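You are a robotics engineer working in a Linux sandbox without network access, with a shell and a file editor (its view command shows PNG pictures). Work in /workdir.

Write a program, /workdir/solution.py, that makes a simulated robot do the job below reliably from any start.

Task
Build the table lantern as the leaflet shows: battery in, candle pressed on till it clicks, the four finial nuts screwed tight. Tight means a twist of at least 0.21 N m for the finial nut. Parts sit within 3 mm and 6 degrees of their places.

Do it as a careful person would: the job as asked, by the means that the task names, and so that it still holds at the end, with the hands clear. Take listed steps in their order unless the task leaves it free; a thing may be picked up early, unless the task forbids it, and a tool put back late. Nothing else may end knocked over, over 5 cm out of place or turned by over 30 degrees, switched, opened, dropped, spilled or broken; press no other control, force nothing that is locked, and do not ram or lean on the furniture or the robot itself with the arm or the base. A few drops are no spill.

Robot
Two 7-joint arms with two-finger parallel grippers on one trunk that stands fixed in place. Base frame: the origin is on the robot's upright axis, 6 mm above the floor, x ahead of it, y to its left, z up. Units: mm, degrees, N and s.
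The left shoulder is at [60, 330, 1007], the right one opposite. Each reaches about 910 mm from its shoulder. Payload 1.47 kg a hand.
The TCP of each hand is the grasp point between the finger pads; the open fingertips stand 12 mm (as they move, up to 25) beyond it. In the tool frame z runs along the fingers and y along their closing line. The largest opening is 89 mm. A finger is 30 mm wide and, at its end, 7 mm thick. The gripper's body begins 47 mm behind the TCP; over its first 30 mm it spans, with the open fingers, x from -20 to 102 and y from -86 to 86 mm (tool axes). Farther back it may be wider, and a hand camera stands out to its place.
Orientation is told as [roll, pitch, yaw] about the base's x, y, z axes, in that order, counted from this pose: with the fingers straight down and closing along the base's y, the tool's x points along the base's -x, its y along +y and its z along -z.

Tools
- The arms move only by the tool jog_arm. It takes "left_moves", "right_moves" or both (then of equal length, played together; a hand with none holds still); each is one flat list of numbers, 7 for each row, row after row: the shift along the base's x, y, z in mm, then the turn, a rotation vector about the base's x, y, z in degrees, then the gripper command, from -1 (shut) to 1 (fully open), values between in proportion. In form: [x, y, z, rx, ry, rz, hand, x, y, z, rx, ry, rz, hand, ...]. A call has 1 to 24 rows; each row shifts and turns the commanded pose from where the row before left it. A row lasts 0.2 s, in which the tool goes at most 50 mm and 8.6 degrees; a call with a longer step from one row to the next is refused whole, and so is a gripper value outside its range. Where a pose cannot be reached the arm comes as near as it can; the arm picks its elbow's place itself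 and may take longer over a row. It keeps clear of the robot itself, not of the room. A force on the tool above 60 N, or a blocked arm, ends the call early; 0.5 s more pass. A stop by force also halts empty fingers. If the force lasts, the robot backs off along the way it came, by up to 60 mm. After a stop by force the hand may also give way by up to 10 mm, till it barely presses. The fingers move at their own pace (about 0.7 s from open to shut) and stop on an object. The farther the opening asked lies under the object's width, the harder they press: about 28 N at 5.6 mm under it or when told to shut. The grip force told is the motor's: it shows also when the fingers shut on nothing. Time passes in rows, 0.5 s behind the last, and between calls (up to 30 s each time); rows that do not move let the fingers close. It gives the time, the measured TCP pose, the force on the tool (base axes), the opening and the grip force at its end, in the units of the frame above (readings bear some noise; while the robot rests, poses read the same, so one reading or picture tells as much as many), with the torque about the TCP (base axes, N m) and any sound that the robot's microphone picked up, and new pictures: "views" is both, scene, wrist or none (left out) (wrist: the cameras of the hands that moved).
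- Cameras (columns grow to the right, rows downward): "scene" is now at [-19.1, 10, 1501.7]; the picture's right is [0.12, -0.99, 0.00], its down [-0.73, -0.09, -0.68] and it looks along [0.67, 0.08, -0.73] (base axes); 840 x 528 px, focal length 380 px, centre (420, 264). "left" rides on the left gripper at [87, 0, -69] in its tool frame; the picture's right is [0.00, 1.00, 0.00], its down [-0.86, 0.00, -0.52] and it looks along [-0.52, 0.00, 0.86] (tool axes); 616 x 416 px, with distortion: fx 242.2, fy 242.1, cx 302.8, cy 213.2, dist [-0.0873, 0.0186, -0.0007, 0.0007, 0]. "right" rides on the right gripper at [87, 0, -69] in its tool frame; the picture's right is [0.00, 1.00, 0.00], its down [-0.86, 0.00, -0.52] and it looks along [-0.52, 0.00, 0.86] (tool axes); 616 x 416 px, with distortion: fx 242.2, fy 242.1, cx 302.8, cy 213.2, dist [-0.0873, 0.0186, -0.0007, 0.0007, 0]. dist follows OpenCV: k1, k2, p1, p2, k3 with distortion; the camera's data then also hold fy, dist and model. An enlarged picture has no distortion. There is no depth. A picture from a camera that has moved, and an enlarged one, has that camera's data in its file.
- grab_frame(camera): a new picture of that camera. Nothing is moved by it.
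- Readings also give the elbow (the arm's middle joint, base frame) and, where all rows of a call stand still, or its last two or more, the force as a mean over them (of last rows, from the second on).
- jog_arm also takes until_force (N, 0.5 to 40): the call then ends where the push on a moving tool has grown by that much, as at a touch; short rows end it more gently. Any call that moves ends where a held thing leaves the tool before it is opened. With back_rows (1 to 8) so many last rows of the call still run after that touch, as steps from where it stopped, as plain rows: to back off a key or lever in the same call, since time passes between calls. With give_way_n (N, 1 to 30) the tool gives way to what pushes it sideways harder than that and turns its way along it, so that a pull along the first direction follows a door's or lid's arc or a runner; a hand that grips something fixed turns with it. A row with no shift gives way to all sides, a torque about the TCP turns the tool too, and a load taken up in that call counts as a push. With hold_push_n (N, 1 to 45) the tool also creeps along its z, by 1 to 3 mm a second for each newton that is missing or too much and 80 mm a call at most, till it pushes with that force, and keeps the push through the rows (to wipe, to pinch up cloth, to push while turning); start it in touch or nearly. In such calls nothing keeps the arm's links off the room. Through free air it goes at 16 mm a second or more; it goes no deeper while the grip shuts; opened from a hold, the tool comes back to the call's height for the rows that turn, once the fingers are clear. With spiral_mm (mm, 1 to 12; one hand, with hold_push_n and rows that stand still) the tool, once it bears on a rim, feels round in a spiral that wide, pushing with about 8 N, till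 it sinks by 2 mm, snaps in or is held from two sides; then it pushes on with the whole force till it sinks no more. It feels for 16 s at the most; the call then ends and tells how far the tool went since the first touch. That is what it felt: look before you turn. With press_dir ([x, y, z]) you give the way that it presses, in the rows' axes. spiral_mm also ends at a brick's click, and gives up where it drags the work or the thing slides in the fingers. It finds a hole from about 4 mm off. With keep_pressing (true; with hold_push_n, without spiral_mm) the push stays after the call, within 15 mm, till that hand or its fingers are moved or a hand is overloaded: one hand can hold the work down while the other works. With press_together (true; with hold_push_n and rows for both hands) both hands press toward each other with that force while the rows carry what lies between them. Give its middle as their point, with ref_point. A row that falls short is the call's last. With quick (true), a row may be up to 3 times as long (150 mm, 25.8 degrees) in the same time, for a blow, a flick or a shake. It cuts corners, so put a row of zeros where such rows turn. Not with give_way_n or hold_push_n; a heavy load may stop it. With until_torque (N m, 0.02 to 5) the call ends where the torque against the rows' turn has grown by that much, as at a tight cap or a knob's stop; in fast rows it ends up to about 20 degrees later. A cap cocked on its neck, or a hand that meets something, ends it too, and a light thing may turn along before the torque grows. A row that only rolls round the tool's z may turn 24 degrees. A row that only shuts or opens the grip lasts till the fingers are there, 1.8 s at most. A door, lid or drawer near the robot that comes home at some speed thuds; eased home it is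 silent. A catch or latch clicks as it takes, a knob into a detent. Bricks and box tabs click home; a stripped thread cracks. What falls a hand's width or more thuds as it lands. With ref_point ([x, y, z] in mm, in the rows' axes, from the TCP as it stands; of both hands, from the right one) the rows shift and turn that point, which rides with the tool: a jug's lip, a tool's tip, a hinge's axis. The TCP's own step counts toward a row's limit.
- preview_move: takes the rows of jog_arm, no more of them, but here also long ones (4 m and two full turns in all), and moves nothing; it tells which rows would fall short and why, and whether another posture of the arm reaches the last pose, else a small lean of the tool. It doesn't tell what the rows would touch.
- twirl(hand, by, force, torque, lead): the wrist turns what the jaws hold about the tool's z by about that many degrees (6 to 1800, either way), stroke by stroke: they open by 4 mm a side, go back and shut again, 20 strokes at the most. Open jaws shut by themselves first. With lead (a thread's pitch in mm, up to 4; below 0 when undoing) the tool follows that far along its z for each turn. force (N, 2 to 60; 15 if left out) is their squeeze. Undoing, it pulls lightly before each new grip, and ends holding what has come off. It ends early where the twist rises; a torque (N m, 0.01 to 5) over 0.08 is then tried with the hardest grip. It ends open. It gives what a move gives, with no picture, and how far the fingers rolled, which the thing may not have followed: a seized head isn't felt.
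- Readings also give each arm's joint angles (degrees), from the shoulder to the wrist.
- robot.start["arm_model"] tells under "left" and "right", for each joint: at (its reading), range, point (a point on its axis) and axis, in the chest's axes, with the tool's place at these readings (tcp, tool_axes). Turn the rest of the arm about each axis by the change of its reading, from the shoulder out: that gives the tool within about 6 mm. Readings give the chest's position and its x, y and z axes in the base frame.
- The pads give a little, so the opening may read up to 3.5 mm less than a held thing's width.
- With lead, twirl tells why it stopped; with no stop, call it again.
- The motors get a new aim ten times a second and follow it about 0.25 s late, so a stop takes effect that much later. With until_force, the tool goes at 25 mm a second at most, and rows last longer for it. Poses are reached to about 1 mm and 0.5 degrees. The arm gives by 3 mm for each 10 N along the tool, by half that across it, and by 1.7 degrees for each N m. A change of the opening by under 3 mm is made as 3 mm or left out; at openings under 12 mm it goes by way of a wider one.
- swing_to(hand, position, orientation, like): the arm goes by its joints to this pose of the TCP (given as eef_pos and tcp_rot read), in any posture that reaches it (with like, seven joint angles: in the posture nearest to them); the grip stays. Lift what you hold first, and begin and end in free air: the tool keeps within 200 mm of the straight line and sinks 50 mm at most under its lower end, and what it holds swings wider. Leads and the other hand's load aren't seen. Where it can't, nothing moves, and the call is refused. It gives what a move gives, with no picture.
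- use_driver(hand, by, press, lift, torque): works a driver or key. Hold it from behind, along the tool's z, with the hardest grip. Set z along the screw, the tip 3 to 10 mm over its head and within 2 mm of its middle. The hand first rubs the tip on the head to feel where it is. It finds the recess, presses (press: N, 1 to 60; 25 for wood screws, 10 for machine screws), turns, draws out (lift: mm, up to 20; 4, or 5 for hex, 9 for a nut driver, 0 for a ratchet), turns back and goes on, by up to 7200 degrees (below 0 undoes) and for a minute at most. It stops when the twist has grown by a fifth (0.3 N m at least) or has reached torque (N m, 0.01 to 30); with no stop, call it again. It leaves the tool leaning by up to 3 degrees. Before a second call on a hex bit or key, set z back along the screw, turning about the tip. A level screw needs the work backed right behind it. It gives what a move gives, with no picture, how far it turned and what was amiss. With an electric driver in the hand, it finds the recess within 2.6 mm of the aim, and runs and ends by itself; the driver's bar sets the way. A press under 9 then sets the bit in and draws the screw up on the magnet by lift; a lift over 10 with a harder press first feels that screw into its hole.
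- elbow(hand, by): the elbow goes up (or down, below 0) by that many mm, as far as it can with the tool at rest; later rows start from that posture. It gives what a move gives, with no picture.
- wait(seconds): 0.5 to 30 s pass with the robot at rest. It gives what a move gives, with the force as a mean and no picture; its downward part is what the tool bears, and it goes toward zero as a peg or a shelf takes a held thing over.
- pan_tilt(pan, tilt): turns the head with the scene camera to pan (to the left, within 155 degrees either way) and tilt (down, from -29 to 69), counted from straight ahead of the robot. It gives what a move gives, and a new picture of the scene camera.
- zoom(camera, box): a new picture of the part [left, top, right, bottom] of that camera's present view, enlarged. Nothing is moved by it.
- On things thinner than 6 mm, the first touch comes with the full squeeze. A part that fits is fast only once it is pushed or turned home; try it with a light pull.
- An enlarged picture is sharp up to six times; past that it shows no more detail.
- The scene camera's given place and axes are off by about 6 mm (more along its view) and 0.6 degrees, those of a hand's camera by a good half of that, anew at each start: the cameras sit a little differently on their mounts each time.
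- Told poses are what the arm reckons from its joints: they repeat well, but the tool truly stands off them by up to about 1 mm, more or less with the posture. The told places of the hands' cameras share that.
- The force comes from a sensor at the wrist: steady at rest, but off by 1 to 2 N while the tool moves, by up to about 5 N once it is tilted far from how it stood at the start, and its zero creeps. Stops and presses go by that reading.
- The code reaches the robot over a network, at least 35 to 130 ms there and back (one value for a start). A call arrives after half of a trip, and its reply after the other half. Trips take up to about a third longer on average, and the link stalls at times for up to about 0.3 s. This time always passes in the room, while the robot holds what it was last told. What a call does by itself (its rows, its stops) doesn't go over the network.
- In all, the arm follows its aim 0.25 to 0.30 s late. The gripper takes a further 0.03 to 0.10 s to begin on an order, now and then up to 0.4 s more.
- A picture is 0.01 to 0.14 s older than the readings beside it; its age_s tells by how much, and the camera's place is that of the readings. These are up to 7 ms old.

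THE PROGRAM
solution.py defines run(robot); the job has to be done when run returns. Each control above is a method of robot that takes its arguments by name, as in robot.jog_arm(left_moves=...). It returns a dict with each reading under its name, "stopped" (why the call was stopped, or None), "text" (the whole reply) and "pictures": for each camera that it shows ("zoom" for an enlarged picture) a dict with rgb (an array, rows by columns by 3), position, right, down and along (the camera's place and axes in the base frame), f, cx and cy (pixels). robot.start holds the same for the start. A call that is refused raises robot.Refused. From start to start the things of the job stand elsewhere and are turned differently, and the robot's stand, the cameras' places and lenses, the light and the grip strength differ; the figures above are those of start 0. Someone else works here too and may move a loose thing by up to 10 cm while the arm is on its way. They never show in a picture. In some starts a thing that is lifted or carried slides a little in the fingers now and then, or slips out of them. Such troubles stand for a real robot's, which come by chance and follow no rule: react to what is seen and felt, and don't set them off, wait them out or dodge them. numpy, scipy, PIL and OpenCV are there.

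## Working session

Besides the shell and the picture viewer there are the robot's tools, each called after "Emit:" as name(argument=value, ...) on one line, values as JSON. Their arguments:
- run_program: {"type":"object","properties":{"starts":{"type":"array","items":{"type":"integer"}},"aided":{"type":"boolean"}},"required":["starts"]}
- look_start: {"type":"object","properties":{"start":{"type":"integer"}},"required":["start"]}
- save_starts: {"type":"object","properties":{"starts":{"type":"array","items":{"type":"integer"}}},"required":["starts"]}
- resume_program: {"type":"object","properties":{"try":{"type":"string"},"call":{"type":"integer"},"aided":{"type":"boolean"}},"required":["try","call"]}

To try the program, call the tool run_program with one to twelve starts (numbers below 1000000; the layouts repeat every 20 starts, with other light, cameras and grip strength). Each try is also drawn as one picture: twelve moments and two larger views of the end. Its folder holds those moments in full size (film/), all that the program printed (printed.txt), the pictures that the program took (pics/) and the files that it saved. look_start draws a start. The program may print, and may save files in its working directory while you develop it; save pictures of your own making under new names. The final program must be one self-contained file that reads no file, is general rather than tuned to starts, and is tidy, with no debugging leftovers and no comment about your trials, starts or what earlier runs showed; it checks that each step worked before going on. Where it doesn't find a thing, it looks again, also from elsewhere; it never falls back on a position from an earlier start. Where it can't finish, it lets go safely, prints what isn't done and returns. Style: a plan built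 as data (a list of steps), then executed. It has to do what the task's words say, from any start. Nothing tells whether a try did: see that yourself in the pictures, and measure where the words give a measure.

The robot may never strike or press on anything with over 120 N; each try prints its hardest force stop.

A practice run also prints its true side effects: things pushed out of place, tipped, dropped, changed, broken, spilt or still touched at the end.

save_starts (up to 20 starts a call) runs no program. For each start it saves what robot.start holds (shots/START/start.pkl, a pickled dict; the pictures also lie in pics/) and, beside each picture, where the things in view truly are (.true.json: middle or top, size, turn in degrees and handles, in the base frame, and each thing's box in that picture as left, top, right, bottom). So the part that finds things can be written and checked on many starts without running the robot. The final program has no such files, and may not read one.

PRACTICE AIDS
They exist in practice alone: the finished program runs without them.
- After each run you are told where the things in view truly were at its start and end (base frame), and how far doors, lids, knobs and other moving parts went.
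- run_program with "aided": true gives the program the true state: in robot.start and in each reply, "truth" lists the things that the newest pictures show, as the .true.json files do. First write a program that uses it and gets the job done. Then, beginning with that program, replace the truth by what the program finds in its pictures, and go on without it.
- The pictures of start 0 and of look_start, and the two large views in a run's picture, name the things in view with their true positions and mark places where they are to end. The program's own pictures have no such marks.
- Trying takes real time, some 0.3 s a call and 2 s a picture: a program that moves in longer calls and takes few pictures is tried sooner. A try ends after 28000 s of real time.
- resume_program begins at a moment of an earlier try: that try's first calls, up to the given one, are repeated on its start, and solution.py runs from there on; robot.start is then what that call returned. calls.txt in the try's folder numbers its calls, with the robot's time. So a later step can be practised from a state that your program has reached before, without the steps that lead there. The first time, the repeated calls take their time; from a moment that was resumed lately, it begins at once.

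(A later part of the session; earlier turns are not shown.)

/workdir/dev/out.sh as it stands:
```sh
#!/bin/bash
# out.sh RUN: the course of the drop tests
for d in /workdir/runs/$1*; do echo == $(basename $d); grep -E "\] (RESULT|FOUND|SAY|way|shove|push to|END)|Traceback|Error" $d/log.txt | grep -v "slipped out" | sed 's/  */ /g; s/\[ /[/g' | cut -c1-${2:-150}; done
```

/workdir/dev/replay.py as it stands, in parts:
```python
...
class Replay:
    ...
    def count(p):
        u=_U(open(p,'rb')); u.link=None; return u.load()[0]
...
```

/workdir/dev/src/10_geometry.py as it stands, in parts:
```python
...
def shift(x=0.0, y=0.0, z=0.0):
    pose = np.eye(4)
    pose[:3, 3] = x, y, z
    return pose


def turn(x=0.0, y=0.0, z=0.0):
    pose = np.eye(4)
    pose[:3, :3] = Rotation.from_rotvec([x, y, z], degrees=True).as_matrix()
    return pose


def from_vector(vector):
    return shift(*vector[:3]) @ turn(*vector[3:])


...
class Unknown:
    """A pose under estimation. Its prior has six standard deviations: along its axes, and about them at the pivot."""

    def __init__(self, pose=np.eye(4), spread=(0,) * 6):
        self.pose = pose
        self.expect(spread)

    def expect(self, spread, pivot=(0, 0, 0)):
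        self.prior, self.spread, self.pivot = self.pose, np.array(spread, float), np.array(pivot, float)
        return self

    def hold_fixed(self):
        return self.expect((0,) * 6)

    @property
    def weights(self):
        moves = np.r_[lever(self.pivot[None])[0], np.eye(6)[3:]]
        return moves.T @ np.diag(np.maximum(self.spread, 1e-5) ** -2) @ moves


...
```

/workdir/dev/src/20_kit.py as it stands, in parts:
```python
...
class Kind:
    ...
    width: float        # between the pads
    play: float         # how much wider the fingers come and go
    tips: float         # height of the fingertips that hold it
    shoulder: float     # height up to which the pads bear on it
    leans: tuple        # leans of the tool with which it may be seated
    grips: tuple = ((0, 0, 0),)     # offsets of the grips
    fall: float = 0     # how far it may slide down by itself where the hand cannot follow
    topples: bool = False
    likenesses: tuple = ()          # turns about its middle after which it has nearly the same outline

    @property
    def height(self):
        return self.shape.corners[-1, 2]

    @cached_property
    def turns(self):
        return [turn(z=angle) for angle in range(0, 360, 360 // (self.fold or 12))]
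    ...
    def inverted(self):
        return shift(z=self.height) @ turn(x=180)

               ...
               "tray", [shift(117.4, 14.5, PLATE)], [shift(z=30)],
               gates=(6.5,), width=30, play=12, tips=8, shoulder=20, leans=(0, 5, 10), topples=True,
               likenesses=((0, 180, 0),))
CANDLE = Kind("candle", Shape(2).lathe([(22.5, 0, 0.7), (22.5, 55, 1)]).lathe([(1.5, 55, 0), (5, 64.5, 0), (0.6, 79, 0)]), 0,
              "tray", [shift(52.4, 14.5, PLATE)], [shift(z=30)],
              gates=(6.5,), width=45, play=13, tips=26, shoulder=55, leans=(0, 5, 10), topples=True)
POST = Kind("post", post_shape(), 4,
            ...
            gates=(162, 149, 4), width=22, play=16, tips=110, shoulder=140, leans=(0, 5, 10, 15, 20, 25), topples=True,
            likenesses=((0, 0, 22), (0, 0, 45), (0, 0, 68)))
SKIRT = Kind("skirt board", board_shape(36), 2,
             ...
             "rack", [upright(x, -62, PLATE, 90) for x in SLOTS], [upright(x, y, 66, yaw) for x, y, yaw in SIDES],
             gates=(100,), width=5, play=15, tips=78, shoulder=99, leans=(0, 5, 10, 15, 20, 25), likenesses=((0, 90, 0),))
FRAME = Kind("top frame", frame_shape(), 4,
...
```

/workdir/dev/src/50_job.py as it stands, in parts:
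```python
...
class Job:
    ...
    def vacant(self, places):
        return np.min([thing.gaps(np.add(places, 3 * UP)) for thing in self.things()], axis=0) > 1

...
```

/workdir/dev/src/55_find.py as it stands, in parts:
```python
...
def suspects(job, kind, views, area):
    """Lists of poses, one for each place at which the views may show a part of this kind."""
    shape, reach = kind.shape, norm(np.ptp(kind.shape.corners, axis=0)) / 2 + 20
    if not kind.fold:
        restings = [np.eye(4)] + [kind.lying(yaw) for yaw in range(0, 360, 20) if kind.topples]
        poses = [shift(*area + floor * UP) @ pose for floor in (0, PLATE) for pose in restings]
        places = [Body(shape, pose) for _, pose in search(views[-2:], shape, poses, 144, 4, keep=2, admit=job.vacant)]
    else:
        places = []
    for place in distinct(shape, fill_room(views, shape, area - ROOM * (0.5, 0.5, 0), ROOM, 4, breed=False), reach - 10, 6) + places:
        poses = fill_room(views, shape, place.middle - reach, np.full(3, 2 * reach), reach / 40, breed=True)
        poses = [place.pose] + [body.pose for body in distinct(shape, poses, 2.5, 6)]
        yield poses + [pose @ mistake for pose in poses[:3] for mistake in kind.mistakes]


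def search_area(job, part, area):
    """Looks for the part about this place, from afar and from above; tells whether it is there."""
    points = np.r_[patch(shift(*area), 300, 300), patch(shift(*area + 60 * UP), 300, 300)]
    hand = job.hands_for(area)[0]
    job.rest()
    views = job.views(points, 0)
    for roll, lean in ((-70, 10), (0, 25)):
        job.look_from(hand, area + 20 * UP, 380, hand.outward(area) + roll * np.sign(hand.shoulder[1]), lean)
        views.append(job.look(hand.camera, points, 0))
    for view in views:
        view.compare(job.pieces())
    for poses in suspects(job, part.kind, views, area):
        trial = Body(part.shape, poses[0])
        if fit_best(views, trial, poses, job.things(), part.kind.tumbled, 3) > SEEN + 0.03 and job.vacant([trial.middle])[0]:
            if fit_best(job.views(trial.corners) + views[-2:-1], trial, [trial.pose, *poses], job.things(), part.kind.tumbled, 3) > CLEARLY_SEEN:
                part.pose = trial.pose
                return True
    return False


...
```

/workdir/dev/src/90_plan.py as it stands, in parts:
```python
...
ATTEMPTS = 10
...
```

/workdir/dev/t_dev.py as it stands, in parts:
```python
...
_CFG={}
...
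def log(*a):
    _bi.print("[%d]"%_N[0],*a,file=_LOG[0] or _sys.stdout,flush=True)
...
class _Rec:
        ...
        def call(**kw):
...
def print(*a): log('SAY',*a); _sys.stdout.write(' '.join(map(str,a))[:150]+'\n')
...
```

```bash
cd /workdir/dev; ./out.sh 043
```

```text
== 043_start2
[146] way left [0. -0. 32.63 180. 0. 0. ] direct
[192] FOUND 1 battery [638.2 374.5 25.5] up [1. -0. 0.] TRUTH miss [1.2 0.5 -0.8] yaw -96.0 tilt 91
[192] SAY battery in: the battery lies where it cannot be gripped
[207] SAY battery in: the battery lies where it cannot be gripped
[219] SAY battery in: the battery lies where it cannot be gripped
[231] SAY battery in: the battery lies where it cannot be gripped
[243] SAY battery in: the battery lies where it cannot be gripped
[255] SAY battery in: the battery lies where it cannot be gripped
[267] SAY battery in: the battery lies where it cannot be gripped
[279] SAY battery in: the battery lies where it cannot be gripped
[291] SAY battery in: the battery lies where it cannot be gripped
[291] RESULT 1 battery FAILED
[291] way left [0. -0. 49.21 180. 0. 0. ] direct
[340] FOUND 2 candle [601.9 75.2 68.5] up [-0. 0. 1.] 
[340] way left [-3.53 -0. 50.4 179.83 0. 7.85] direct
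[350] RESULT 2 candle regained
[384] FOUND 3 candle [609.2 72.1 68.5] up [-0. 0. 1.] 
[384] way left [-7.03 -0. 51.2 179.32 0. 15.69] 
[409] way left [0. -0. 49.21 180. 0. 0. ] direct
[419] RESULT 3 candle regained
[453] FOUND 4 candle [611.5 127.8 38.6] up [-0. 0. 1.] 
[453] way left [0. -0. 49.21 180. 0. 0. ] direct
[465] RESULT 4 candle regained
[643] SAY candle pressed on: the candle is nowhere to be found
[643] RESULT 4 candle FAILED
[648] way left [-32.35 -0. 134.45 178.46 0. 23.49] direct
[696] FOUND 5 post [610.1 69.1 99.9] up [0. 0. 1.] TRUTH miss [0.1 0.1 -1.4] yaw -88.0 tilt 0
[696] way left [-32.35 -0. 134.45 178.46 0. 23.49] direct
[709] RESULT 5 post regained
[747] FOUND 6 post [610.6 67.2 99.9] up [0. 0. 1.] TRUTH miss [-0.4 0.2 -1.4] yaw -91.0 tilt 0
[747] way left [-32.35 -0. 134.45 178.46 0. 23.49] direct
[758] RESULT 6 post regained
[937] SAY post 1: the post is nowhere to be found
[937] RESULT 7 post FAILED
[942] way left [0. -0. 134.95 180. 0. 0. ] direct
[1004] FOUND 8 post [579.7 354.8 104.5] up [0.01 0.36 0.93] TRUTH miss [-0.3 -0.2 -0.8] yaw -87.0 tilt 21
[1004] way left [0. -0. 134.95 180. 0. 0. ] direct
[1014] RESULT 8 post regained
[1048] FOUND 9 post [756. 155.2 11. ] up [-0. -1. -0.] TRUTH miss [0. 0.2 -1.3] yaw -81.0 tilt 90
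[1048] way left [-106.84 0. 48.14 0. 105. 0. ] 
[1069] way left [0. -0. 134.95 180. 0. 0. ] direct
[1078] RESULT 9 post regained
[1112] FOUND 10 post [779.4 66.9 11. ] up [1. -0. -0.] TRUTH miss [0.4 -0.1 -1.3] yaw -140.0 tilt 90
[1112] way left [-67.61 0. 37.47 0. 105. 0. ] 
[1140] way left [0. -0. 134.95 180. 0. 0. ] direct
[1149] RESULT 10 post regained
[1186] RESULT 10 post seated
[1186] way left [0. -0. 134.95 180. 0. 0. ] direct
[1233] FOUND 11 post [492.4 197.1 11. ] up [1. -0. -0.] TRUTH miss [-0.6 0.1 -1.3] yaw 5.0 tilt 90
[1233] way right [-89.11 -0. 107.4 166.3 0. 68.88] 
[1259] way left [0. -0. 134.95 180. 0. 0. ] direct
[1274] RESULT 11 post regained
[1312] FOUND 12 post [541.4 -30.9 100. ] up [-0. 0. 1.] TRUTH miss [-0.6 0.1 -1.3] yaw -35.0 tilt 0
[1312] way right [0. -0. 134.95 180. 0. 0. ] direct
[1325] RESULT 12 post regained
[1359] FOUND 13 post [733. 31.2 11. ] up [-0. -1. 0.] TRUTH miss [0. 0.2 -1.3] yaw 136.0 tilt 90
[1359] way left [87.23 0. 43.3 -0. -105. -0. ] 
[1387] way left [0. -0. 134.95 180. 0. 0. ] direct
[1397] RESULT 13 post regained
[1425] RESULT 13 post seated
[1425] way left [0. -0. 134.95 180. 0. 0. ] direct
[1430] SAY post 4: the post is not where it was
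[1462] FOUND 13 post [710.7 308. 21.4] up [1. 0. -0.] TRUTH miss [-0.3 0. -0.9] yaw -14.0 tilt 90
[1462] way left [126.45 0. 53.23 -0. -105. -0. ] 
[1488] way left [0. -0. 134.95 180. 0. 0. ] direct
[1532] FOUND 14 post [501.4 219. 11. ] up [1. 0. -0.] TRUTH miss [0.4 1. -1.3] yaw 11.0 tilt 90
[1532] way left [-48. 0. 40.93 0. 105. 0. ] 
[1554] way left [0. -0. 134.95 180. 0. 0. ] direct
[1564] RESULT 14 post regained
[1598] FOUND 15 post [572.1 304.1 80.5] up [-0. 0. 1.] TRUTH miss [0.1 0.1 -0.8] yaw -174.0 tilt 0
[1598] way left [0. -0. 134.95 180. 0. 0. ] direct
[1610] RESULT 15 post regained
[1644] FOUND 16 post [564.2 253.9 80.5] up [-0. 0. 1.] TRUTH miss [0.2 0.9 -0.8] yaw -169.0 tilt 0
[1644] way left [0. -0. 134.95 180. 0. 0. ] direct
[1655] RESULT 16 post regained
[1679] RESULT 16 post seated
[1679] SAY The lantern is built.
[1679] END t 2896.1 cpu 976 real 3583
== 043_start3
[149] way left [-2.64 -0. 35.1 179.32 0. 15.69] 
[170] way left [0. -0. 32.63 180. 0. 0. ] direct
[218] FOUND 1 battery [722.2 73.4 10.5] up [-0. -0. -1.] TRUTH miss [0.2 -0.6 -1. ] yaw 84.0 tilt 180
[218] way left [-4. 0. 5.03 0. 0. 0. ] 
[247] way left [-14.07 0. 18.6 0. 105. 0. ] 
[269] way left [0. -0. 32.63 180. 0. 0. ] direct
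[280] RESULT 1 battery regained
[314] FOUND 2 battery [512.1 148. 15. ] up [1. 0. -0.] TRUTH miss [0.1 1. -1.5] yaw -6.0 tilt 91
[314] way left [14.07 0. 18.6 -0. -105. -0. ] 
[334] way left [0. -0. 32.63 180. 0. 0. ] direct
[346] RESULT 2 battery regained
[380] FOUND 3 battery [563.8 137.5 10.5] up [0. 0. -1.] TRUTH miss [-0.2 -0.5 -1. ] yaw 159.0 tilt 180
[380] way left [-4. 0. 5.03 0. 0. 0. ] 
[402] way left [-14.07 0. 18.6 0. 105. 0. ] 
[423] way left [0. -0. 32.63 180. 0. 0. ] direct
[434] RESULT 3 battery regained
[510] RESULT 3 battery seated
[510] way left [0. -0. 49.21 180. 0. 0. ] direct
[554] FOUND 4 candle [696.4 385.7 45.7] up [0.93 -0. 0.38] 
[554] way left [39.72 0. 30.71 -0. -120. -0. ] 
[571] SAY candle pressed on: the candle met something on its way down
[582] SAY candle pressed on: the candle met something on its way down
[593] SAY candle pressed on: the candle met something on its way down
[604] SAY candle pressed on: the candle met something on its way down
[615] SAY candle pressed on: the candle met something on its way down
[626] SAY candle pressed on: the candle met something on its way down
[637] SAY candle pressed on: the candle met something on its way down
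[648] SAY candle pressed on: the candle met something on its way down
[659] SAY candle pressed on: the candle met something on its way down
[659] RESULT 4 candle FAILED
[666] SAY giving up: the candle met something on its way down
[671] way left [-21.71 -0. 135.64 179.32 0. 15.69] direct
[716] FOUND 5 post [579. 157.3 17.5] up [-0.03 -1. 0.08] TRUTH miss [-0. -0.7 -1.1] yaw 157.0 tilt 85
[716] way left [-109. 0. 15.9 0. 90. 0. ] 
[740] way left [-21.71 -0. 135.64 179.32 0. 15.69] direct
[749] RESULT 5 post regained
[787] FOUND 6 post [624. -7.3 100.2] up [0. 0. 1.] TRUTH miss [0. -0.3 -1.4] yaw -93.0 tilt 180
[787] way right [0. -0. 134.95 180. 0. 0. ] direct
[798] RESULT 6 post regained
[832] FOUND 7 post [769.7 87.7 11. ] up [-0. 1. -0.] TRUTH miss [-0.3 -0.3 -1.6] yaw -73.0 tilt 90
[832] way left [-48. 0. 32.43 0. 105. 0. ] 
[858] way left [-21.71 -0. 135.64 179.32 0. 15.69] direct
[870] RESULT 7 post regained
[901] RESULT 7 post seated
[901] way left [0. -0. 134.95 180. 0. 0. ] direct
[944] FOUND 8 post [558.7 325.7 79.7] up [-0. 0. 1.] TRUTH miss [-0.3 -0.3 -1.8] yaw -102.0 tilt 0
[944] way left [0. -0. 134.95 180. 0. 0. ] direct
[954] RESULT 8 post regained
[988] FOUND 9 post [559.3 325.9 79.7] up [0. -0. 1.] TRUTH miss [0.3 -0.1 -1.8] yaw -96.0 tilt 0
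[988] way left [0. -0. 134.95 180. 0. 0. ] direct
[998] RESULT 9 post regained
[1032] FOUND 10 post [558.7 325.3 79.7] up [0. 0. 1.] TRUTH miss [-0.3 -0.7 -1.8] yaw -87.0 tilt 0
[1032] way left [0. -0. 134.95 180. 0. 0. ] direct
[1042] RESULT 10 post regained
[1076] RESULT 10 post seated
[1076] way left [0. -0. 134.95 180. 0. 0. ] direct
[1086] SAY post 3: the fingers did not close on the post
[1118] FOUND 10 post [613.4 252.2 79.7] up [-0. 0. 1.] TRUTH miss [0.4 0.2 -1.8] yaw -133.0 tilt 0
[1118] way left [0. -0. 134.95 180. 0. 0. ] direct
[1165] FOUND 11 post [554.3 71.1 100.1] up [-0. -0. 1.] TRUTH miss [0.3 0.1 -1.4] yaw -92.0 tilt 0
[1165] way left [0. -0. 134.95 180. 0. 0. ] direct
[1178] RESULT 11 post regained
[1216] FOUND 12 post [552.6 71. 100.1] up [0. -0. 1.] TRUTH miss [-0.4 -0. -1.4] yaw -94.0 tilt 0
[1216] way left [0. -0. 134.95 180. 0. 0. ] direct
[1228] RESULT 12 post regained
[1266] FOUND 13 post [551.8 69.7 100.1] up [-0. 0. 1.] TRUTH miss [-0.2 -0.3 -1.4] yaw -89.0 tilt 0
[1266] way left [0. -0. 134.95 180. 0. 0. ] direct
[1276] RESULT 13 post regained
[1314] RESULT 13 post seated
[1314] way left [0. -0. 134.95 180. 0. 0. ] direct
[1357] FOUND 14 post [595.4 160. 11. ] up [1. 0. -0.] TRUTH miss [0.4 -0. -1.6] yaw -89.0 tilt 90
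[1357] way right [-28.39 0. 27.6 0. 105. 0. ] 
[1381] way left [0. -0. 134.95 180. 0. 0. ] direct
[1395] RESULT 14 post regained
[1429] FOUND 15 post [755.7 106.8 11. ] up [0. 1. -0.] TRUTH miss [-0.3 -0.2 -1.6] yaw 72.0 tilt 90
[1429] way left [106.84 0. 48.14 -0. -105. -0. ] 
[1457] way left [0. -0. 134.95 180. 0. 0. ] direct
[1467] RESULT 15 post regained
[1501] FOUND 16 post [803.9 253.2 20.7] up [0.05 -0.99 0.13] TRUTH miss [-0.1 0.2 -0.9] yaw 172.0 tilt 82
[1501] way left [60.62 0. 58.76 -0. -120. -0. ] 
[1527] way left [0. -0. 134.95 180. 0. 0. ] direct
[1536] RESULT 16 post regained
[1562] RESULT 16 post seated
[1562] SAY The lantern is built.
[1562] END t 2208.2 cpu 396 real 2455
```

```bash
cd /workdir/dev; cat > v.py <<'EOF'
"""v.py RUN:call[:panel] ... : debug pictures side by side (small) -> /tmp/m.png"""
import sys,glob,cv2,numpy as np
ims=[]
for a in sys.argv[1:]:
    p=a.split(':'); d=glob.glob('/workdir/runs/'+p[0]+'*')[0]
    f=[f for f in sorted(glob.glob(d+'/dbg_*.jpg')) if int(f.split('dbg_')[1][:4])<=int(p[1])][-1]; im=cv2.imread(f); print(f[-18:])
    w=im.shape[1]; im=im[:,:2184] if w>2200 and len(p)<3 else im
    ims.append(cv2.resize(im,(1300,int(im.shape[0]*1300/im.shape[1])),interpolation=cv2.INTER_AREA))
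cv2.imwrite('/tmp/m.png',np.concatenate(ims,0))
EOF
python3 v.py 043_start2:192 043_start3:554 043_start3:570; cat > cl.sh <<'EOF'
#!/bin/bash
# cl.sh RUN FROMCALL TOCALL [width]
awk -v a=$2 -v b=$3 -F'[][]' '$2+0>=a && $2+0<=b' $(ls -d /workdir/runs/$1*)/log.txt | sed 's/  */ /g; s/\[ /[/g; s/jog_a //; s/ t [0-9.]* / /' | cut -c1-${4:-200}
EOF
chmod +x cl.sh; ./cl.sh 043_start3 554 583
```

```text
/dbg_0192_best.jpg
/dbg_0554_best.jpg
/dbg_0570_best.jpg
[554] best body 8 sup 0.68 [0.68 0.57 0.51 0.79] moved [-0.13 0.03 -0.3 0.39 1.02 -0. ]
[554] FOUND 4 candle [696.4 385.7 45.7] up [0.93 -0. 0.38] 
[554] STEP 34 found, in step 4
[554] chose in 1 s
[554] way left [39.72 0. 30.71 -0. -120. -0. ] 
[555] . l 1 [0. 0. 0.] [684.9, 287.2, 1028.1] [0.2, 25.2, 175.9] F [0.0, -0.1, 1.2] w 57.6 
[556] . l 6 [3.8 98. -172.5] [688.7, 385.2, 855.8] [0.0, 7.7, -176.1] F [0.3, -0.2, 0.3] w 57.6 
[560] track candle (8, 5) sup 0.64 [0.76 0.64 0.58] [732.48 388.12 760.24 2.24 -67.51 4.55] moved [-0.23 0.03 -0.44 0.65 0.39 0.95]
[561] . l 15 [0.5 -0.4 -70.8] {'until_force': 5} [689.3, 384.8, 785.0] [0.7, 7.8, -175.0] F [0.1, -0.1, 0.5] w 57.6 
[562] . l 1 [0. 0. 0.] [689.3, 384.9, 785.4] [0.7, 7.8, -175.0] F [0.1, 0.0, 0.4] w 57.6 
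[563] . l 1 [0. 0. 0.] [689.2, 384.7, 785.4] [0.6, 7.4, -175.0] F [0.1, -0.2, 0.4] w 44.5 
[564] . l 3 [0. 0. 14.] [689.8, 385.1, 799.2] [0.6, 7.4, -175.0] F [0.3, -0.1, 0.0] w 44.5 
[565] . l 24 [-93. -425.1 191.7] [597.0, -40.0, 990.6] [-25.1, -48.1, 65.1] F [1.4, 0.3, 2.0] w 44.5 
[566] . l 8 [-14.7 -67.1 -186.7] [581.3, -108.1, 803.9] [-0.3, -60.0, 33.7] F [1.7, 0.2, 2.4] w 44.5 
[570] best candle 1 sup 0.54 [0.72 0.06 0.78] moved [0.27 0.39 -0.14 0.52 -1.58 -0. ]
[570] best candle 25 sup 0.56 [0.74 0.06 0.7 ] moved [0.06 0.32 -0.22 0.22 -1.38 -0.02]
[571] . l 6 [1.9 1.5 -20.2] {'until_force': 5} [581.9, -108.9, 802.5] [-0.4, -60.1, 33.8] F [1.3, 0.2, 3.0] w 44.5 STOP 3 (left hand): on the row's line, as far along as the tool got
[571] SAY candle pressed on: the candle met something on its way down
[572] . l 10 [0. 0. 185.1] {'until_force': 12} [581.3, -108.1, 988.2] [0.0, -59.7, 33.4] F [1.4, 0.0, 2.4] w 44.5 
[576] track lantern (12, 6) sup 0.72 [0.77 0.34 0.67] [577.29 11.22 729.03 0. 0. -0.95] moved [-0.31 0.88 -0.44 0. 0. 0.07]
[577] . l 8 [1.9 1.5 -183.1] [583.3, -107.4, 804.4] [-1.1, -58.8, 34.6] F [1.3, 0.2, 2.4] w 44.5 
[581] best candle 1 sup 0.56 [0.7 0.06 0.88] moved [0.4 0.27 0.13 0.27 -0.54 -0. ]
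[581] best candle 25 sup 0.57 [0.71 0.06 0.92] moved [0.6 0.29 0.2 0.35 -0.8 -0. ]
[582] . l 6 [-0.1 0.8 -21.1] {'until_force': 5} [583.8, -107.6, 802.7] [-1.2, -58.9, 34.7] F [1.4, 0.4, 3.2] w 44.5 STOP 3 (left hand): on the row's line, as far along as the tool got
[582] SAY candle pressed on: the candle met something on its way down
[583] . l 10 [0. 0. 184.2] {'until_force': 12} [583.9, -106.6, 986.5] [-1.4, -58.1, 35.0] F [1.5, 0.0, 2.3] w 44.5 
```

View /tmp/m.png

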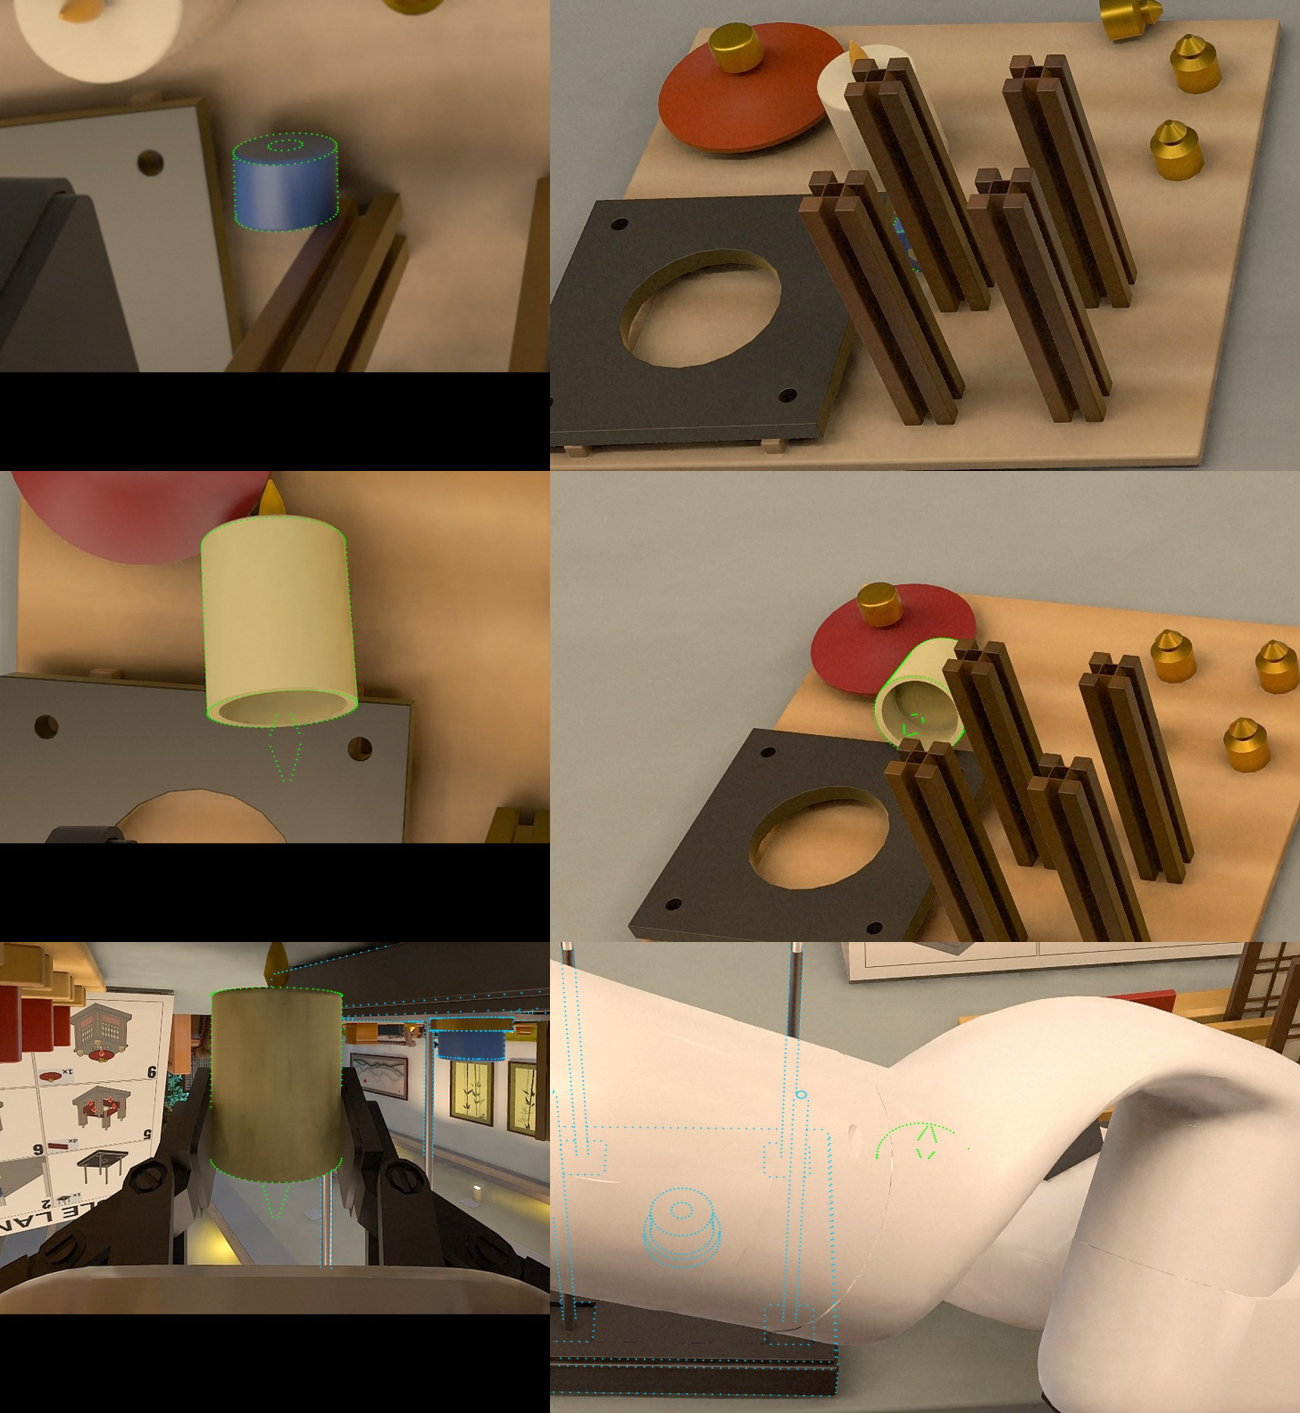

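```bash
cd /workdir/dev; python3 - <<'EOF'
def sub(f,a,b):
    s=open(f).read(); assert s.count(a)==1,(f,a,s.count(a)); open(f,'w').write(s.replace(a,b))
f='src/20_kit.py'
sub(f,"    likenesses: tuple = ()          # turns about its middle after which it has nearly the same outline","    likenesses: tuple = ()          # turns after which it has nearly the same outline")
sub(f,'''    @property
    def mistakes(self):
        return [shift(z=self.height / 2) @ turn(*angles) @ shift(z=-self.height / 2) for angles in self.likenesses]

''','')
sub(f,"        return shift(z=self.height) @ turn(x=180)","        return turn_at(self.height / 2, x=180)")
sub(f,"leans=(0, 5, 10), topples=True,\n               likenesses=((0, 180, 0),))","leans=(0, 5, 10), topples=True,\n               likenesses=(turn_at(10, y=180),))")
sub(f,"shoulder=55, leans=(0, 5, 10), topples=True)","shoulder=55, leans=(0, 5, 10), topples=True,\n              likenesses=(turn_at(27.5, y=180),))")
sub(f,"likenesses=((0, 0, 22), (0, 0, 45), (0, 0, 68))","likenesses=(turn(z=22), turn(z=45), turn(z=68))")
sub(f," likenesses=((0, 90, 0),))","\n             likenesses=(turn_at(49.5, y=90),))")
sub(f,"likenesses=((0, 180, 0),))","likenesses=(turn_at(14, y=180), turn_at(7.5, y=180)))")
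sub('src/55_find.py',"[pose @ mistake for pose in poses[:3] for mistake in kind.mistakes]","[pose @ likeness for pose in poses[:3] for likeness in kind.likenesses]")
sub('src/55_find.py',"trial, [trial.pose, *poses], job","trial, poses, job")
sub('src/55_find.py',"job.vacant([trial.middle])[0]:\n","job.vacant([trial.middle])[0]:\n            poses += [trial.pose @ likeness for likeness in (np.eye(4), *part.kind.likenesses)]\n")
sub('src/10_geometry.py',"def from_vector(","def turn_at(height, **angles):\n    return shift(z=height) @ turn(**angles) @ shift(z=-height)\n\n\ndef from_vector(")
EOF
cat > ed.py <<'EOF'
def sub(f,a,b):
    import glob; f=glob.glob('/workdir/dev/src/'+f+'*')[0] if f[0].isdigit() else f
    s=open(f).read(); assert s.count(a)==1,(f,a,s.count(a)); open(f,'w').write(s.replace(a,b))
EOF
cat > c.py <<'EOF'
_CFG.update(drops={'board':2,'panel':2},until=17,skip=(3,4)); ATTEMPTS=6
EOF
python3 build.py t_dev.py c_loop.py c.py; sed -i 's/^def print(\*a): .*/def print(*a):\n    log("SAY",*a)\n    if not _CFG.get("drops"): _sys.stdout.write(" ".join(map(str,a))[:150]+"\\n")/' t_dev.py;  python3 build.py t_dev.py c_loop.py c.py
```

```text
built 2352 lines
built 2354 lines
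```

Emit:
run_program(starts=[4,5], aided=true)

```text
start 4: the program ran to its end; ended at 4279 s after 2419 calls; force stops 0; side effects: lantern skirt0 on the floor; lantern skirt1 on the floor; picture: runs/044_start4/film.png
truly, at the start (base frame, mm): lantern base middle [761.0, 54.0, 836.0], turned -77.0 degrees; lantern battery middle [776.0, 360.0, 763.0], turned -85.0 degrees; grooved post middle [625.0, 302.0, 822.0], turned -85.0 degrees; skirt board middle [592.0, -154.0, 770.0], turned -95.0 degrees; lattice panel middle [581.0, -278.0, 802.0], turned -95.0 degrees; grooved post middle [631.0, 237.0, 822.0], turned -85.0 degrees; skirt board middle [642.0, -159.0, 770.0], turned -95.0 degrees; lattice panel middle [631.0, -282.0, 802.0], turned -95.0 degrees; grooved post middle [561.0, 296.0, 822.0], turned -85.0 degrees; skirt board middle [692.0, -163.0, 770.0], turned -95.0 degrees; lattice panel middle [681.0, -286.0, 802.0], turned -95.0 degrees; grooved post middle [566.0, 231.0, 822.0], turned -85.0 degrees; skirt board middle [741.0, -167.0, 770.0], turned -95.0 degrees; lattice panel middle [731.0, -291.0, 802.0], turned -95.0 degrees; top frame middle [596.0, 408.0, 765.0], turned -85.0 degrees; lantern roof middle [743.0, 445.0, 774.0], turned -85.0 degrees
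truly, at the end (base frame, mm): lantern base middle [581.0, 25.0, 836.0], turned -88.0 degrees; lantern battery middle [776.0, 360.0, 763.0], turned -85.0 degrees; grooved post middle [527.0, 75.0, 838.0], turned -88.0 degrees; skirt board middle [461.0, -300.0, 4.0], turned -66.0 degrees; lattice panel middle [586.0, -278.0, 802.0], turned 85.0 degrees; grooved post middle [530.0, -29.0, 838.0], turned -89.0 degrees; skirt board middle [242.0, -71.0, 4.0], turned -102.0 degrees; lattice panel middle [627.0, -280.0, 802.0], turned -95.0 degrees; grooved post middle [631.0, 78.0, 838.0], turned -88.0 degrees; skirt board middle [642.0, -68.0, 744.0], turned -176.0 degrees; lattice panel middle [706.0, -41.0, 757.0], turned 91.0 degrees; grooved post middle [635.0, -25.0, 838.0], turned -88.0 degrees; skirt board middle [678.0, -73.0, 750.0], turned -7.0 degrees; lattice panel middle [677.0, -193.0, 771.0], turned -174.0 degrees; top frame middle [596.0, 408.0, 765.0], turned -85.0 degrees; lantern roof middle [743.0, 445.0, 774.0], turned -85.0 degrees

start 5: the program ran to its end; ended at 3732 s after 2318 calls; force stops 0; side effects: lantern skirt0 on the floor; lantern skirt2 on the floor; lantern skirt3 on the floor; picture: runs/044_start5/film.png
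truly, at the start (base frame, mm): lantern base middle [789.0, 110.0, 840.0], turned -82.0 degrees; lantern battery middle [759.0, 409.0, 766.0], turned -82.0 degrees; grooved post middle [611.0, 343.0, 826.0], turned -82.0 degrees; skirt board middle [611.0, -147.0, 774.0], turned -94.0 degrees; lattice panel middle [602.0, -270.0, 805.0], turned -94.0 degrees; grooved post middle [620.0, 278.0, 826.0], turned -82.0 degrees; skirt board middle [661.0, -150.0, 774.0], turned -94.0 degrees; lattice panel middle [652.0, -274.0, 805.0], turned -94.0 degrees; grooved post middle [547.0, 334.0, 826.0], turned -82.0 degrees; skirt board middle [711.0, -154.0, 774.0], turned -94.0 degrees; lattice panel middle [702.0, -278.0, 805.0], turned -94.0 degrees; grooved post middle [556.0, 269.0, 826.0], turned -82.0 degrees; skirt board middle [761.0, -158.0, 774.0], turned -94.0 degrees; lattice panel middle [752.0, -281.0, 805.0], turned -94.0 degrees; top frame middle [577.0, 447.0, 769.0], turned -82.0 degrees; lantern roof middle [722.0, 491.0, 778.0], turned -82.0 degrees
truly, at the end (base frame, mm): lantern base middle [589.0, 29.0, 840.0], turned -89.0 degrees; lantern battery middle [759.0, 409.0, 766.0], turned -82.0 degrees; grooved post middle [539.0, -24.0, 842.0], turned -88.0 degrees; skirt board middle [447.0, -607.0, 8.0], turned 76.0 degrees; lattice panel middle [576.0, -258.0, 764.0], turned -92.0 degrees; grooved post middle [640.0, 83.0, 842.0], turned -90.0 degrees; skirt board middle [639.0, -167.0, 770.0], turned -68.0 degrees; lattice panel middle [652.0, -273.0, 806.0], turned -94.0 degrees; grooved post middle [643.0, -21.0, 842.0], turned -179.0 degrees; skirt board middle [282.0, -22.0, 8.0], turned 178.0 degrees; lattice panel middle [734.0, 35.0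, 748.0], turned 124.0 degrees; grooved post middle [537.0, 80.0, 842.0], turned 1.0 degrees; skirt board middle [717.0, -265.0, 8.0], turned 25.0 degrees; lattice panel middle [668.0, -194.0, 804.0], turned -82.0 degrees; top frame middle [577.0, 447.0, 769.0], turned -82.0 degrees; lantern roof middle [722.0, 492.0, 778.0], turned -82.0 degrees
```

```bash
cd /workdir/dev; ./out.sh 044 | uniq -f1
```

```text
== 044_start4
[149] way left [-21.71 -0. 135.64 179.32 0. 15.69] direct
[206] RESULT 0 post seated
[206] way left [0. -0. 134.95 180. 0. 0. ] direct
[242] RESULT 0 post seated
[242] way left [0. -0. 134.95 180. 0. 0. ] direct
[280] RESULT 0 post seated
[280] way left [0. -0. 134.95 180. 0. 0. ] direct
[319] RESULT 0 post seated
[319] way right [-11. -0. 44.66 180. 0. 0. ] direct
[373] FOUND 1 skirt board [563. -133.7 12.7] up [0. 1. -0.] TRUTH miss [-0. -0.7 -0.2] yaw -96.0 tilt 90
[373] push to [2.54 29.89 0. ] 78.0 2
[373] shove right 0 [557.63 -196.77 777.16 179.84 -7.63 0. ] [0.08 1. 0. ] 30.0 11.73655221190279
[414] FOUND 1 skirt board [564.3 -112.4 12.7] up [-0. -1. -0.] TRUTH miss [0.3 -0.4 -0.2] yaw -95.0 tilt 90
[414] push to [-11.47 -9.67 0. ] 98.0 3
[414] shove right 0 [599.53 -78.72 778.55 -136.73 63.56 -31.64] [-0.76 -0.64 0. ] 15.0 11.606979496123131
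[454] FOUND 1 skirt board [563.4 -113.9 12.7] up [-0. 1. 0.] TRUTH miss [0.4 0.1 -0.2] yaw -91.0 tilt 90
[454] push to [1.69 19.93 0. ] 68.0 2
[457] shove left 0 [557.97 -177.75 777.16 7.63 179.84 0. ] [0.08 1. 0. ] 20.0 11.73655221190279
[502] FOUND 1 skirt board [566.3 -103.7 12.7] up [0. -1. -0.] TRUTH miss [0.3 -0.7 -0.2] yaw -95.0 tilt 90
[502] way right [-26.3 -18. 20.29 -15.7 119.27 119.27] 
[524] way right [53.5 0. 40.66 -0. -180. -0. ] 
[531] SAY skirt board 1: the skirt board is not where it was
[584] FOUND 1 skirt board [572.1 -50.3 12.8] up [-0.01 0.09 1. ] TRUTH miss [-69.9 108.7 -16.1] yaw -95.0 tilt 0
[584] SAY skirt board 1: the skirt board lies where it cannot be gripped
[636] RESULT 1 skirt board FAILED
[636] way right [-11. -0. 44.66 180. 0. 0. ] direct
[684] FOUND 2 skirt board [587.5 55.9 48.2] up [0. -0. 1.] TRUTH miss [0.5 0.9 -0.7] yaw -6.0 tilt 0
[684] push to [0.33 -9.99 0. ] 58.0 2
[684] shove left 0 [586.81 78.24 824.77 179.98 2.96 0. ] [0.03 -1. 0. ] 10.0 59.344534143066085
[725] FOUND 2 skirt board [587.5 55.4 48.1] up [0. -0. 1.] TRUTH miss [0.5 0.4 -0.8] yaw -6.0 tilt 0
[725] push to [0.33 -9.99 0. ] 58.0 2
[725] shove left 0 [586.8 77.66 824.74 179.98 2.96 0. ] [0.03 -1. 0. ] 10.0 59.32030318603495
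[766] FOUND 2 skirt board [587.3 55.6 48.2] up [0. -0. 1.] TRUTH miss [0.3 0.6 -0.7] yaw -6.0 tilt 0
[766] push to [0.34 -9.99 0. ] 58.0 2
[766] shove left 0 [586.58 77.89 824.76 179.97 3.1 0. ] [0.03 -1. 0. ] 10.0 59.33836959228495
[807] FOUND 2 skirt board [587.4 55.6 48.1] up [-0. 0. 1.] TRUTH miss [0.4 0.6 -0.8] yaw -6.0 tilt 0
[807] push to [0.35 -9.99 0. ] 58.0 2
[807] shove left 0 [586.64 77.84 824.7 179.97 3.11 0. ] [0.03 -1. 0. ] 10.0 59.2787382446287
[848] FOUND 2 skirt board [587.1 55.6 48.1] up [-0. 0. 1.] TRUTH miss [0.1 0.6 -0.8] yaw -6.0 tilt 0
[848] push to [0.35 -9.99 0. ] 58.0 2
[848] shove left 0 [586.36 77.85 824.67 179.97 3.11 0. ] [0.03 -1. 0. ] 10.0 59.2510282836912
[889] FOUND 2 skirt board [587.4 56. 48.1] up [-0. -0. 1.] TRUTH miss [0.4 1. -0.8] yaw -6.0 tilt 1
[889] push to [0.35 -9.99 0. ] 58.0 2
[889] shove left 0 [586.61 78.22 824.69 179.97 3.12 0. ] [0.03 -1. 0. ] 10.0 59.2690946899412
[930] FOUND 2 skirt board [587.1 55.7 48.2] up [-0. 0. 1.] TRUTH miss [0.1 0.7 -0.7] yaw -6.0 tilt 0
[930] way right [-12.93 -0. 44.92 179.89 0. 6.28] direct
[944] RESULT 2 skirt board regained
[983] FOUND 3 skirt board [566.5 205. 12.9] up [0. 1. 0.] TRUTH miss [0.5 1. 0. ] yaw 139.0 tilt 90
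[983] way left [-26.75 -18. 23.09 -90. 0. 0. ] 
[1008] way left [53.5 0. 40.66 -0. -180. -0. ] 
[1015] SAY skirt board 2: the skirt board is not where it was
[1215] SAY skirt board 2: the skirt board is nowhere to be found
[1215] RESULT 3 skirt board FAILED
[1219] way right [-11. -0. 44.66 180. 0. 0. ] direct
[1275] FOUND 4 skirt board [692.2 -161.3 28.2] up [-0. -0. 1.] TRUTH miss [0.2 -0.3 -0.7] yaw -95.0 tilt 0
[1275] way right [-11. -0. 44.66 180. 0. 0. ] direct
[1286] RESULT 4 skirt board regained
[1320] FOUND 5 skirt board [625.3 -69. 2.5] up [0. 1. -0.] TRUTH miss [0.3 0. -0.4] yaw -177.0 tilt 90
[1320] SAY skirt board 3: the skirt board lies where it cannot be gripped
[1364] RESULT 5 skirt board FAILED
[1364] way right [-11. -0. 44.66 180. 0. 0. ] direct
[1431] FOUND 6 skirt board [645.3 -79.5 10.8] up [0.02 0.99 0.12] TRUTH miss [0.3 0.5 -1.1] yaw -17.0 tilt 97
[1431] push to [60.63 4.88 0. ] 193.0 11
[1434] shove right 0 [572.58 -78.26 779.48 -98.93 107.7 -15.31] [1. -0.08 0. ] 60.0 11.540897297851188
[1488] FOUND 6 skirt board [677.3 -70.1 7.9] up [-0. -1. -0.] TRUTH miss [0.3 0.9 0. ] yaw -6.0 tilt 90
[1488] SAY skirt board 4: the skirt board lies where it cannot be gripped
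[1556] RESULT 6 skirt board FAILED
[1556] way right [-7.71 -0. 103.68 179.83 0. 7.85] direct
[1606] FOUND 7 lattice panel [575.6 -75.3 30.3] up [0.04 1. 0.08] TRUTH miss [0.6 -0.3 -0.6] yaw 153.0 tilt 86
[1606] way left [-35. 0. 106.84 0. 135. 0. ] 
[1634] way right [-7.71 -0. 103.68 179.83 0. 7.85] direct
[1647] SAY lattice panel 1: the fingers met something beside the lattice panel
[1880] SAY lattice panel 1: the lattice panel is nowhere to be found
[1880] RESULT 7 lattice panel FAILED
[1884] way right [0. -0. 102.66 180. 0. 0. ] direct
[2091] SAY lattice panel 2: the lattice panel is nowhere to be found
[2091] RESULT 8 lattice panel FAILED
[2095] way right [0. -0. 102.66 180. 0. 0. ] direct
[2145] FOUND 9 lattice panel [706.4 -40.7 15.7] up [-0. 0.96 0.27] TRUTH miss [0.4 0.3 -0.2] yaw 91.0 tilt 105
[2145] SAY lattice panel 3: the lattice panel lies where it cannot be gripped
[2213] RESULT 9 lattice panel FAILED
[2213] way right [0. -0. 102.66 180. 0. 0. ] direct
[2415] SAY lattice panel 4: the lattice panel is nowhere to be found
[2415] RESULT 10 lattice panel FAILED
[2419] SAY The lantern is built.
[2419] END t 4278.6 cpu 1645 real 4813
== 044_start5
[165] way left [-32.35 -0. 134.45 178.46 0. 23.49] direct
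[216] FOUND 0 post [624.8 25.8 99.9] up [-0. 0. 1.] TRUTH miss [-0.2 -0.2 -1.9] yaw -89.0 tilt 0
[216] way left [-42.75 -0. 132.27 177.27 0. 31.26] direct
[265] RESULT 0 post seated
[265] way left [0. -0. 134.95 180. 0. 0. ] direct
[305] RESULT 0 post seated
[305] way left [0. -0. 134.95 180. 0. 0. ] direct
[335] RESULT 0 post seated
[335] way left [0. -0. 134.95 180. 0. 0. ] direct
[383] FOUND 0 post [570.8 60.9 100.1] up [-0. -0. 1.] TRUTH miss [-0.2 0.9 -1.7] yaw -32.0 tilt 0
[383] way left [0. -0. 134.95 180. 0. 0. ] direct
[421] RESULT 0 post seated
[421] way right [-11. -0. 44.66 180. 0. 0. ] direct
[472] FOUND 1 skirt board [548. -144.6 2.5] up [0. -1. 0.] TRUTH miss [0. 0.4 -1.3] yaw -96.0 tilt 90
[472] push to [-0.62 -150.33 0. ] 327.0 22
[475] shove left 44 [508.95 -141.87 769.05 179.89 -6.36 0. ] [1. -0.07 0. ] 10.0 1.500010211912695
[518] FOUND 1 skirt board [556. -144.7 2.5] up [0. 1. -0.] TRUTH miss [-0. 0.3 -1.3] yaw -94.0 tilt 90
[518] push to [-12.72 -179.55 0. ] 326.0 18
[518] shove right 0 [550.61 -84.4 775.12 -160.03 5.66 -46.64] [-0.07 -1. 0. ] 90.0 1.500010211912695
[559] FOUND 1 skirt board [550.8 -224. 2.5] up [0. 1. -0.] TRUTH miss [-0.2 0. -1.3] yaw -92.0 tilt 90
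[559] push to [-6.36 -89.78 0. ] 153.0 9
[562] shove left 0 [552.14 -157.53 773.02 5.97 168.81 -16.11] [-0.07 -1. 0. ] 90.0 1.500010211912695
[607] FOUND 1 skirt board [545.2 -305.2 2.5] up [0. 1. -0.] TRUTH miss [0.2 -0.2 -1.3] yaw -92.0 tilt 90
[607] way right [53.5 -18. 23.09 -0. -127.28 -127.28] 
[627] way right [53.5 0. 40.66 -0. -180. -0. ] 
[634] SAY skirt board 1: the skirt board is not where it was
[759] FOUND 1 skirt board [663. 27.6 10.3] up [-0.04 -0.07 1. ] TRUTH miss [1. 177.6 -19.5] yaw -94.0 tilt 0
[759] SAY skirt board 1: the skirt board lies where it cannot be gripped
[811] RESULT 1 skirt board FAILED
[811] way right [-11. -0. 44.66 180. 0. 0. ] direct
[855] FOUND 2 skirt board [628.7 -152.7 20.8] up [0. -0.89 0.46] TRUTH miss [0.7 0.3 -1. ] yaw -94.0 tilt 62
[855] SAY skirt board 2: the skirt board lies where it cannot be gripped
[906] RESULT 2 skirt board FAILED
[906] way right [-11. -0. 44.66 180. 0. 0. ] direct
[966] FOUND 3 skirt board [667.1 26.9 10.5] up [0. -0.08 1. ] TRUTH miss [39.1 179.9 -11.3] yaw -94.0 tilt 62
[966] SAY skirt board 3: the skirt board lies where it cannot be gripped
[1018] RESULT 3 skirt board FAILED
[1018] way right [-11. -0. 44.66 180. 0. 0. ] direct
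[1068] FOUND 4 skirt board [640.1 -71.2 18. ] up [-0. -0. 1.] TRUTH miss [0.1 -0.2 -1.8] yaw -13.0 tilt 0
[1068] way right [9.49 0. 48.07 0. 165. 0. ] 
[1096] way right [-11. -0. 44.66 180. 0. 0. ] direct
[1106] RESULT 4 skirt board regained
[1140] FOUND 5 skirt board [540.4 -64.5 8.8] up [-0.01 -0.94 0.34] TRUTH miss [0.4 0.5 -1. ] yaw -179.0 tilt 110
[1140] way right [53.5 -18. 21.89 -0. -127.28 -127.28] 
[1172] way right [53.5 0. 40.66 -0. -180. -0. ] 
[1179] SAY skirt board 4: the skirt board is not where it was
[1427] SAY skirt board 4: the skirt board is nowhere to be found
[1427] RESULT 5 skirt board FAILED
[1431] way right [-15.37 -0. 103.98 179.32 0. 15.69] direct
[1481] FOUND 6 lattice panel [659.2 -263.1 61.4] up [-0.04 -0.05 1. ] TRUTH miss [2.2 10.9 0.6] yaw -94.0 tilt 6
[1481] push to [-109.68 -100.18 0. ] 426.0 32
[1481] shove right 0 [628.79 -234.03 878.9 163.88 61.19 22.33] [0.66 -0.76 0. ] 25.0 107.08938162259426
[1705] SAY lattice panel 1: the lattice panel is nowhere to be found
[1705] RESULT 6 lattice panel FAILED
[1709] way right [-7.71 -0. 103.68 179.83 0. 7.85] direct
[1722] SAY lattice panel 2: the fingers did not close on the lattice panel
[1780] FOUND 6 lattice panel [656.8 -273.2 59.6] up [-0. 0.12 0.99] TRUTH miss [-1.2 0.8 -1.2] yaw -94.0 tilt 6
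[1780] way right [-7.71 -0. 103.68 179.83 0. 7.85] direct
[1828] FOUND 7 lattice panel [733.6 35.2 2.5] up [-0. -1. 0.] TRUTH miss [-0.4 0.2 -1.3] yaw 124.0 tilt 90
[1828] SAY lattice panel 2: the lattice panel lies where it cannot be gripped
[1880] RESULT 7 lattice panel FAILED
[1880] way right [0. -0. 102.66 180. 0. 0. ] direct
[1929] FOUND 8 lattice panel [673.6 -193. 59.4] up [0. -0.17 0.99] TRUTH miss [-0.4 -0. -1.4] yaw -82.0 tilt 10
[1929] way right [0. -0. 102.66 180. 0. 0. ] direct
[1935] SAY lattice panel 3: the lattice panel is not where it was
[1989] FOUND 8 lattice panel [673.4 -193.3 59.5] up [-0. 0.16 0.99] TRUTH miss [-0.6 -0.3 -1.3] yaw -82.0 tilt 10
[1989] way right [0. -0. 102.66 180. 0. 0. ] direct
[1995] SAY lattice panel 3: the lattice panel is not where it was
[2032] FOUND 8 lattice panel [673.5 -193. 59.4] up [-0. 0.17 0.99] TRUTH miss [-0.5 -0. -1.4] yaw -82.0 tilt 10
[2032] way right [0. -0. 102.66 180. 0. 0. ] direct
[2038] SAY lattice panel 3: the lattice panel is not where it was
[2079] FOUND 8 lattice panel [673.6 -193.1 59.4] up [-0. 0.17 0.99] TRUTH miss [-0.4 -0.1 -1.4] yaw -82.0 tilt 10
[2079] way right [0. -0. 102.66 180. 0. 0. ] direct
[2085] SAY lattice panel 3: the lattice panel is not where it was
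[2126] FOUND 8 lattice panel [673.7 -193.2 59.3] up [0. -0.17 0.99] TRUTH miss [-0.3 -0.2 -1.4] yaw -82.0 tilt 10
[2126] way right [0. -0. 102.66 180. 0. 0. ] direct
[2132] SAY lattice panel 3: the lattice panel is not where it was
[2132] RESULT 8 lattice panel FAILED
[2140] way right [0. -0. 102.66 180. 0. 0. ] direct
[2154] SAY lattice panel 4: the fingers did not close on the lattice panel
[2216] FOUND 8 lattice panel [650.7 -273. 59.6] up [0. 0. 1.] TRUTH miss [-1.3 0. -2.2] yaw -94.0 tilt 1
[2216] way right [0. -0. 102.66 180. 0. 0. ] direct
[2227] SAY lattice panel 4: the fingers did not close on the lattice panel
[2267] FOUND 8 lattice panel [575.8 -257.7 18. ] up [-0.01 0.95 0.31] TRUTH miss [-0.2 0.3 -1.8] yaw -92.0 tilt 108
[2267] SAY lattice panel 4: the lattice panel lies where it cannot be gripped
[2318] RESULT 8 lattice panel FAILED
[2318] SAY The lantern is built.
[2318] END t 3731.9 cpu 1265 real 4025
```

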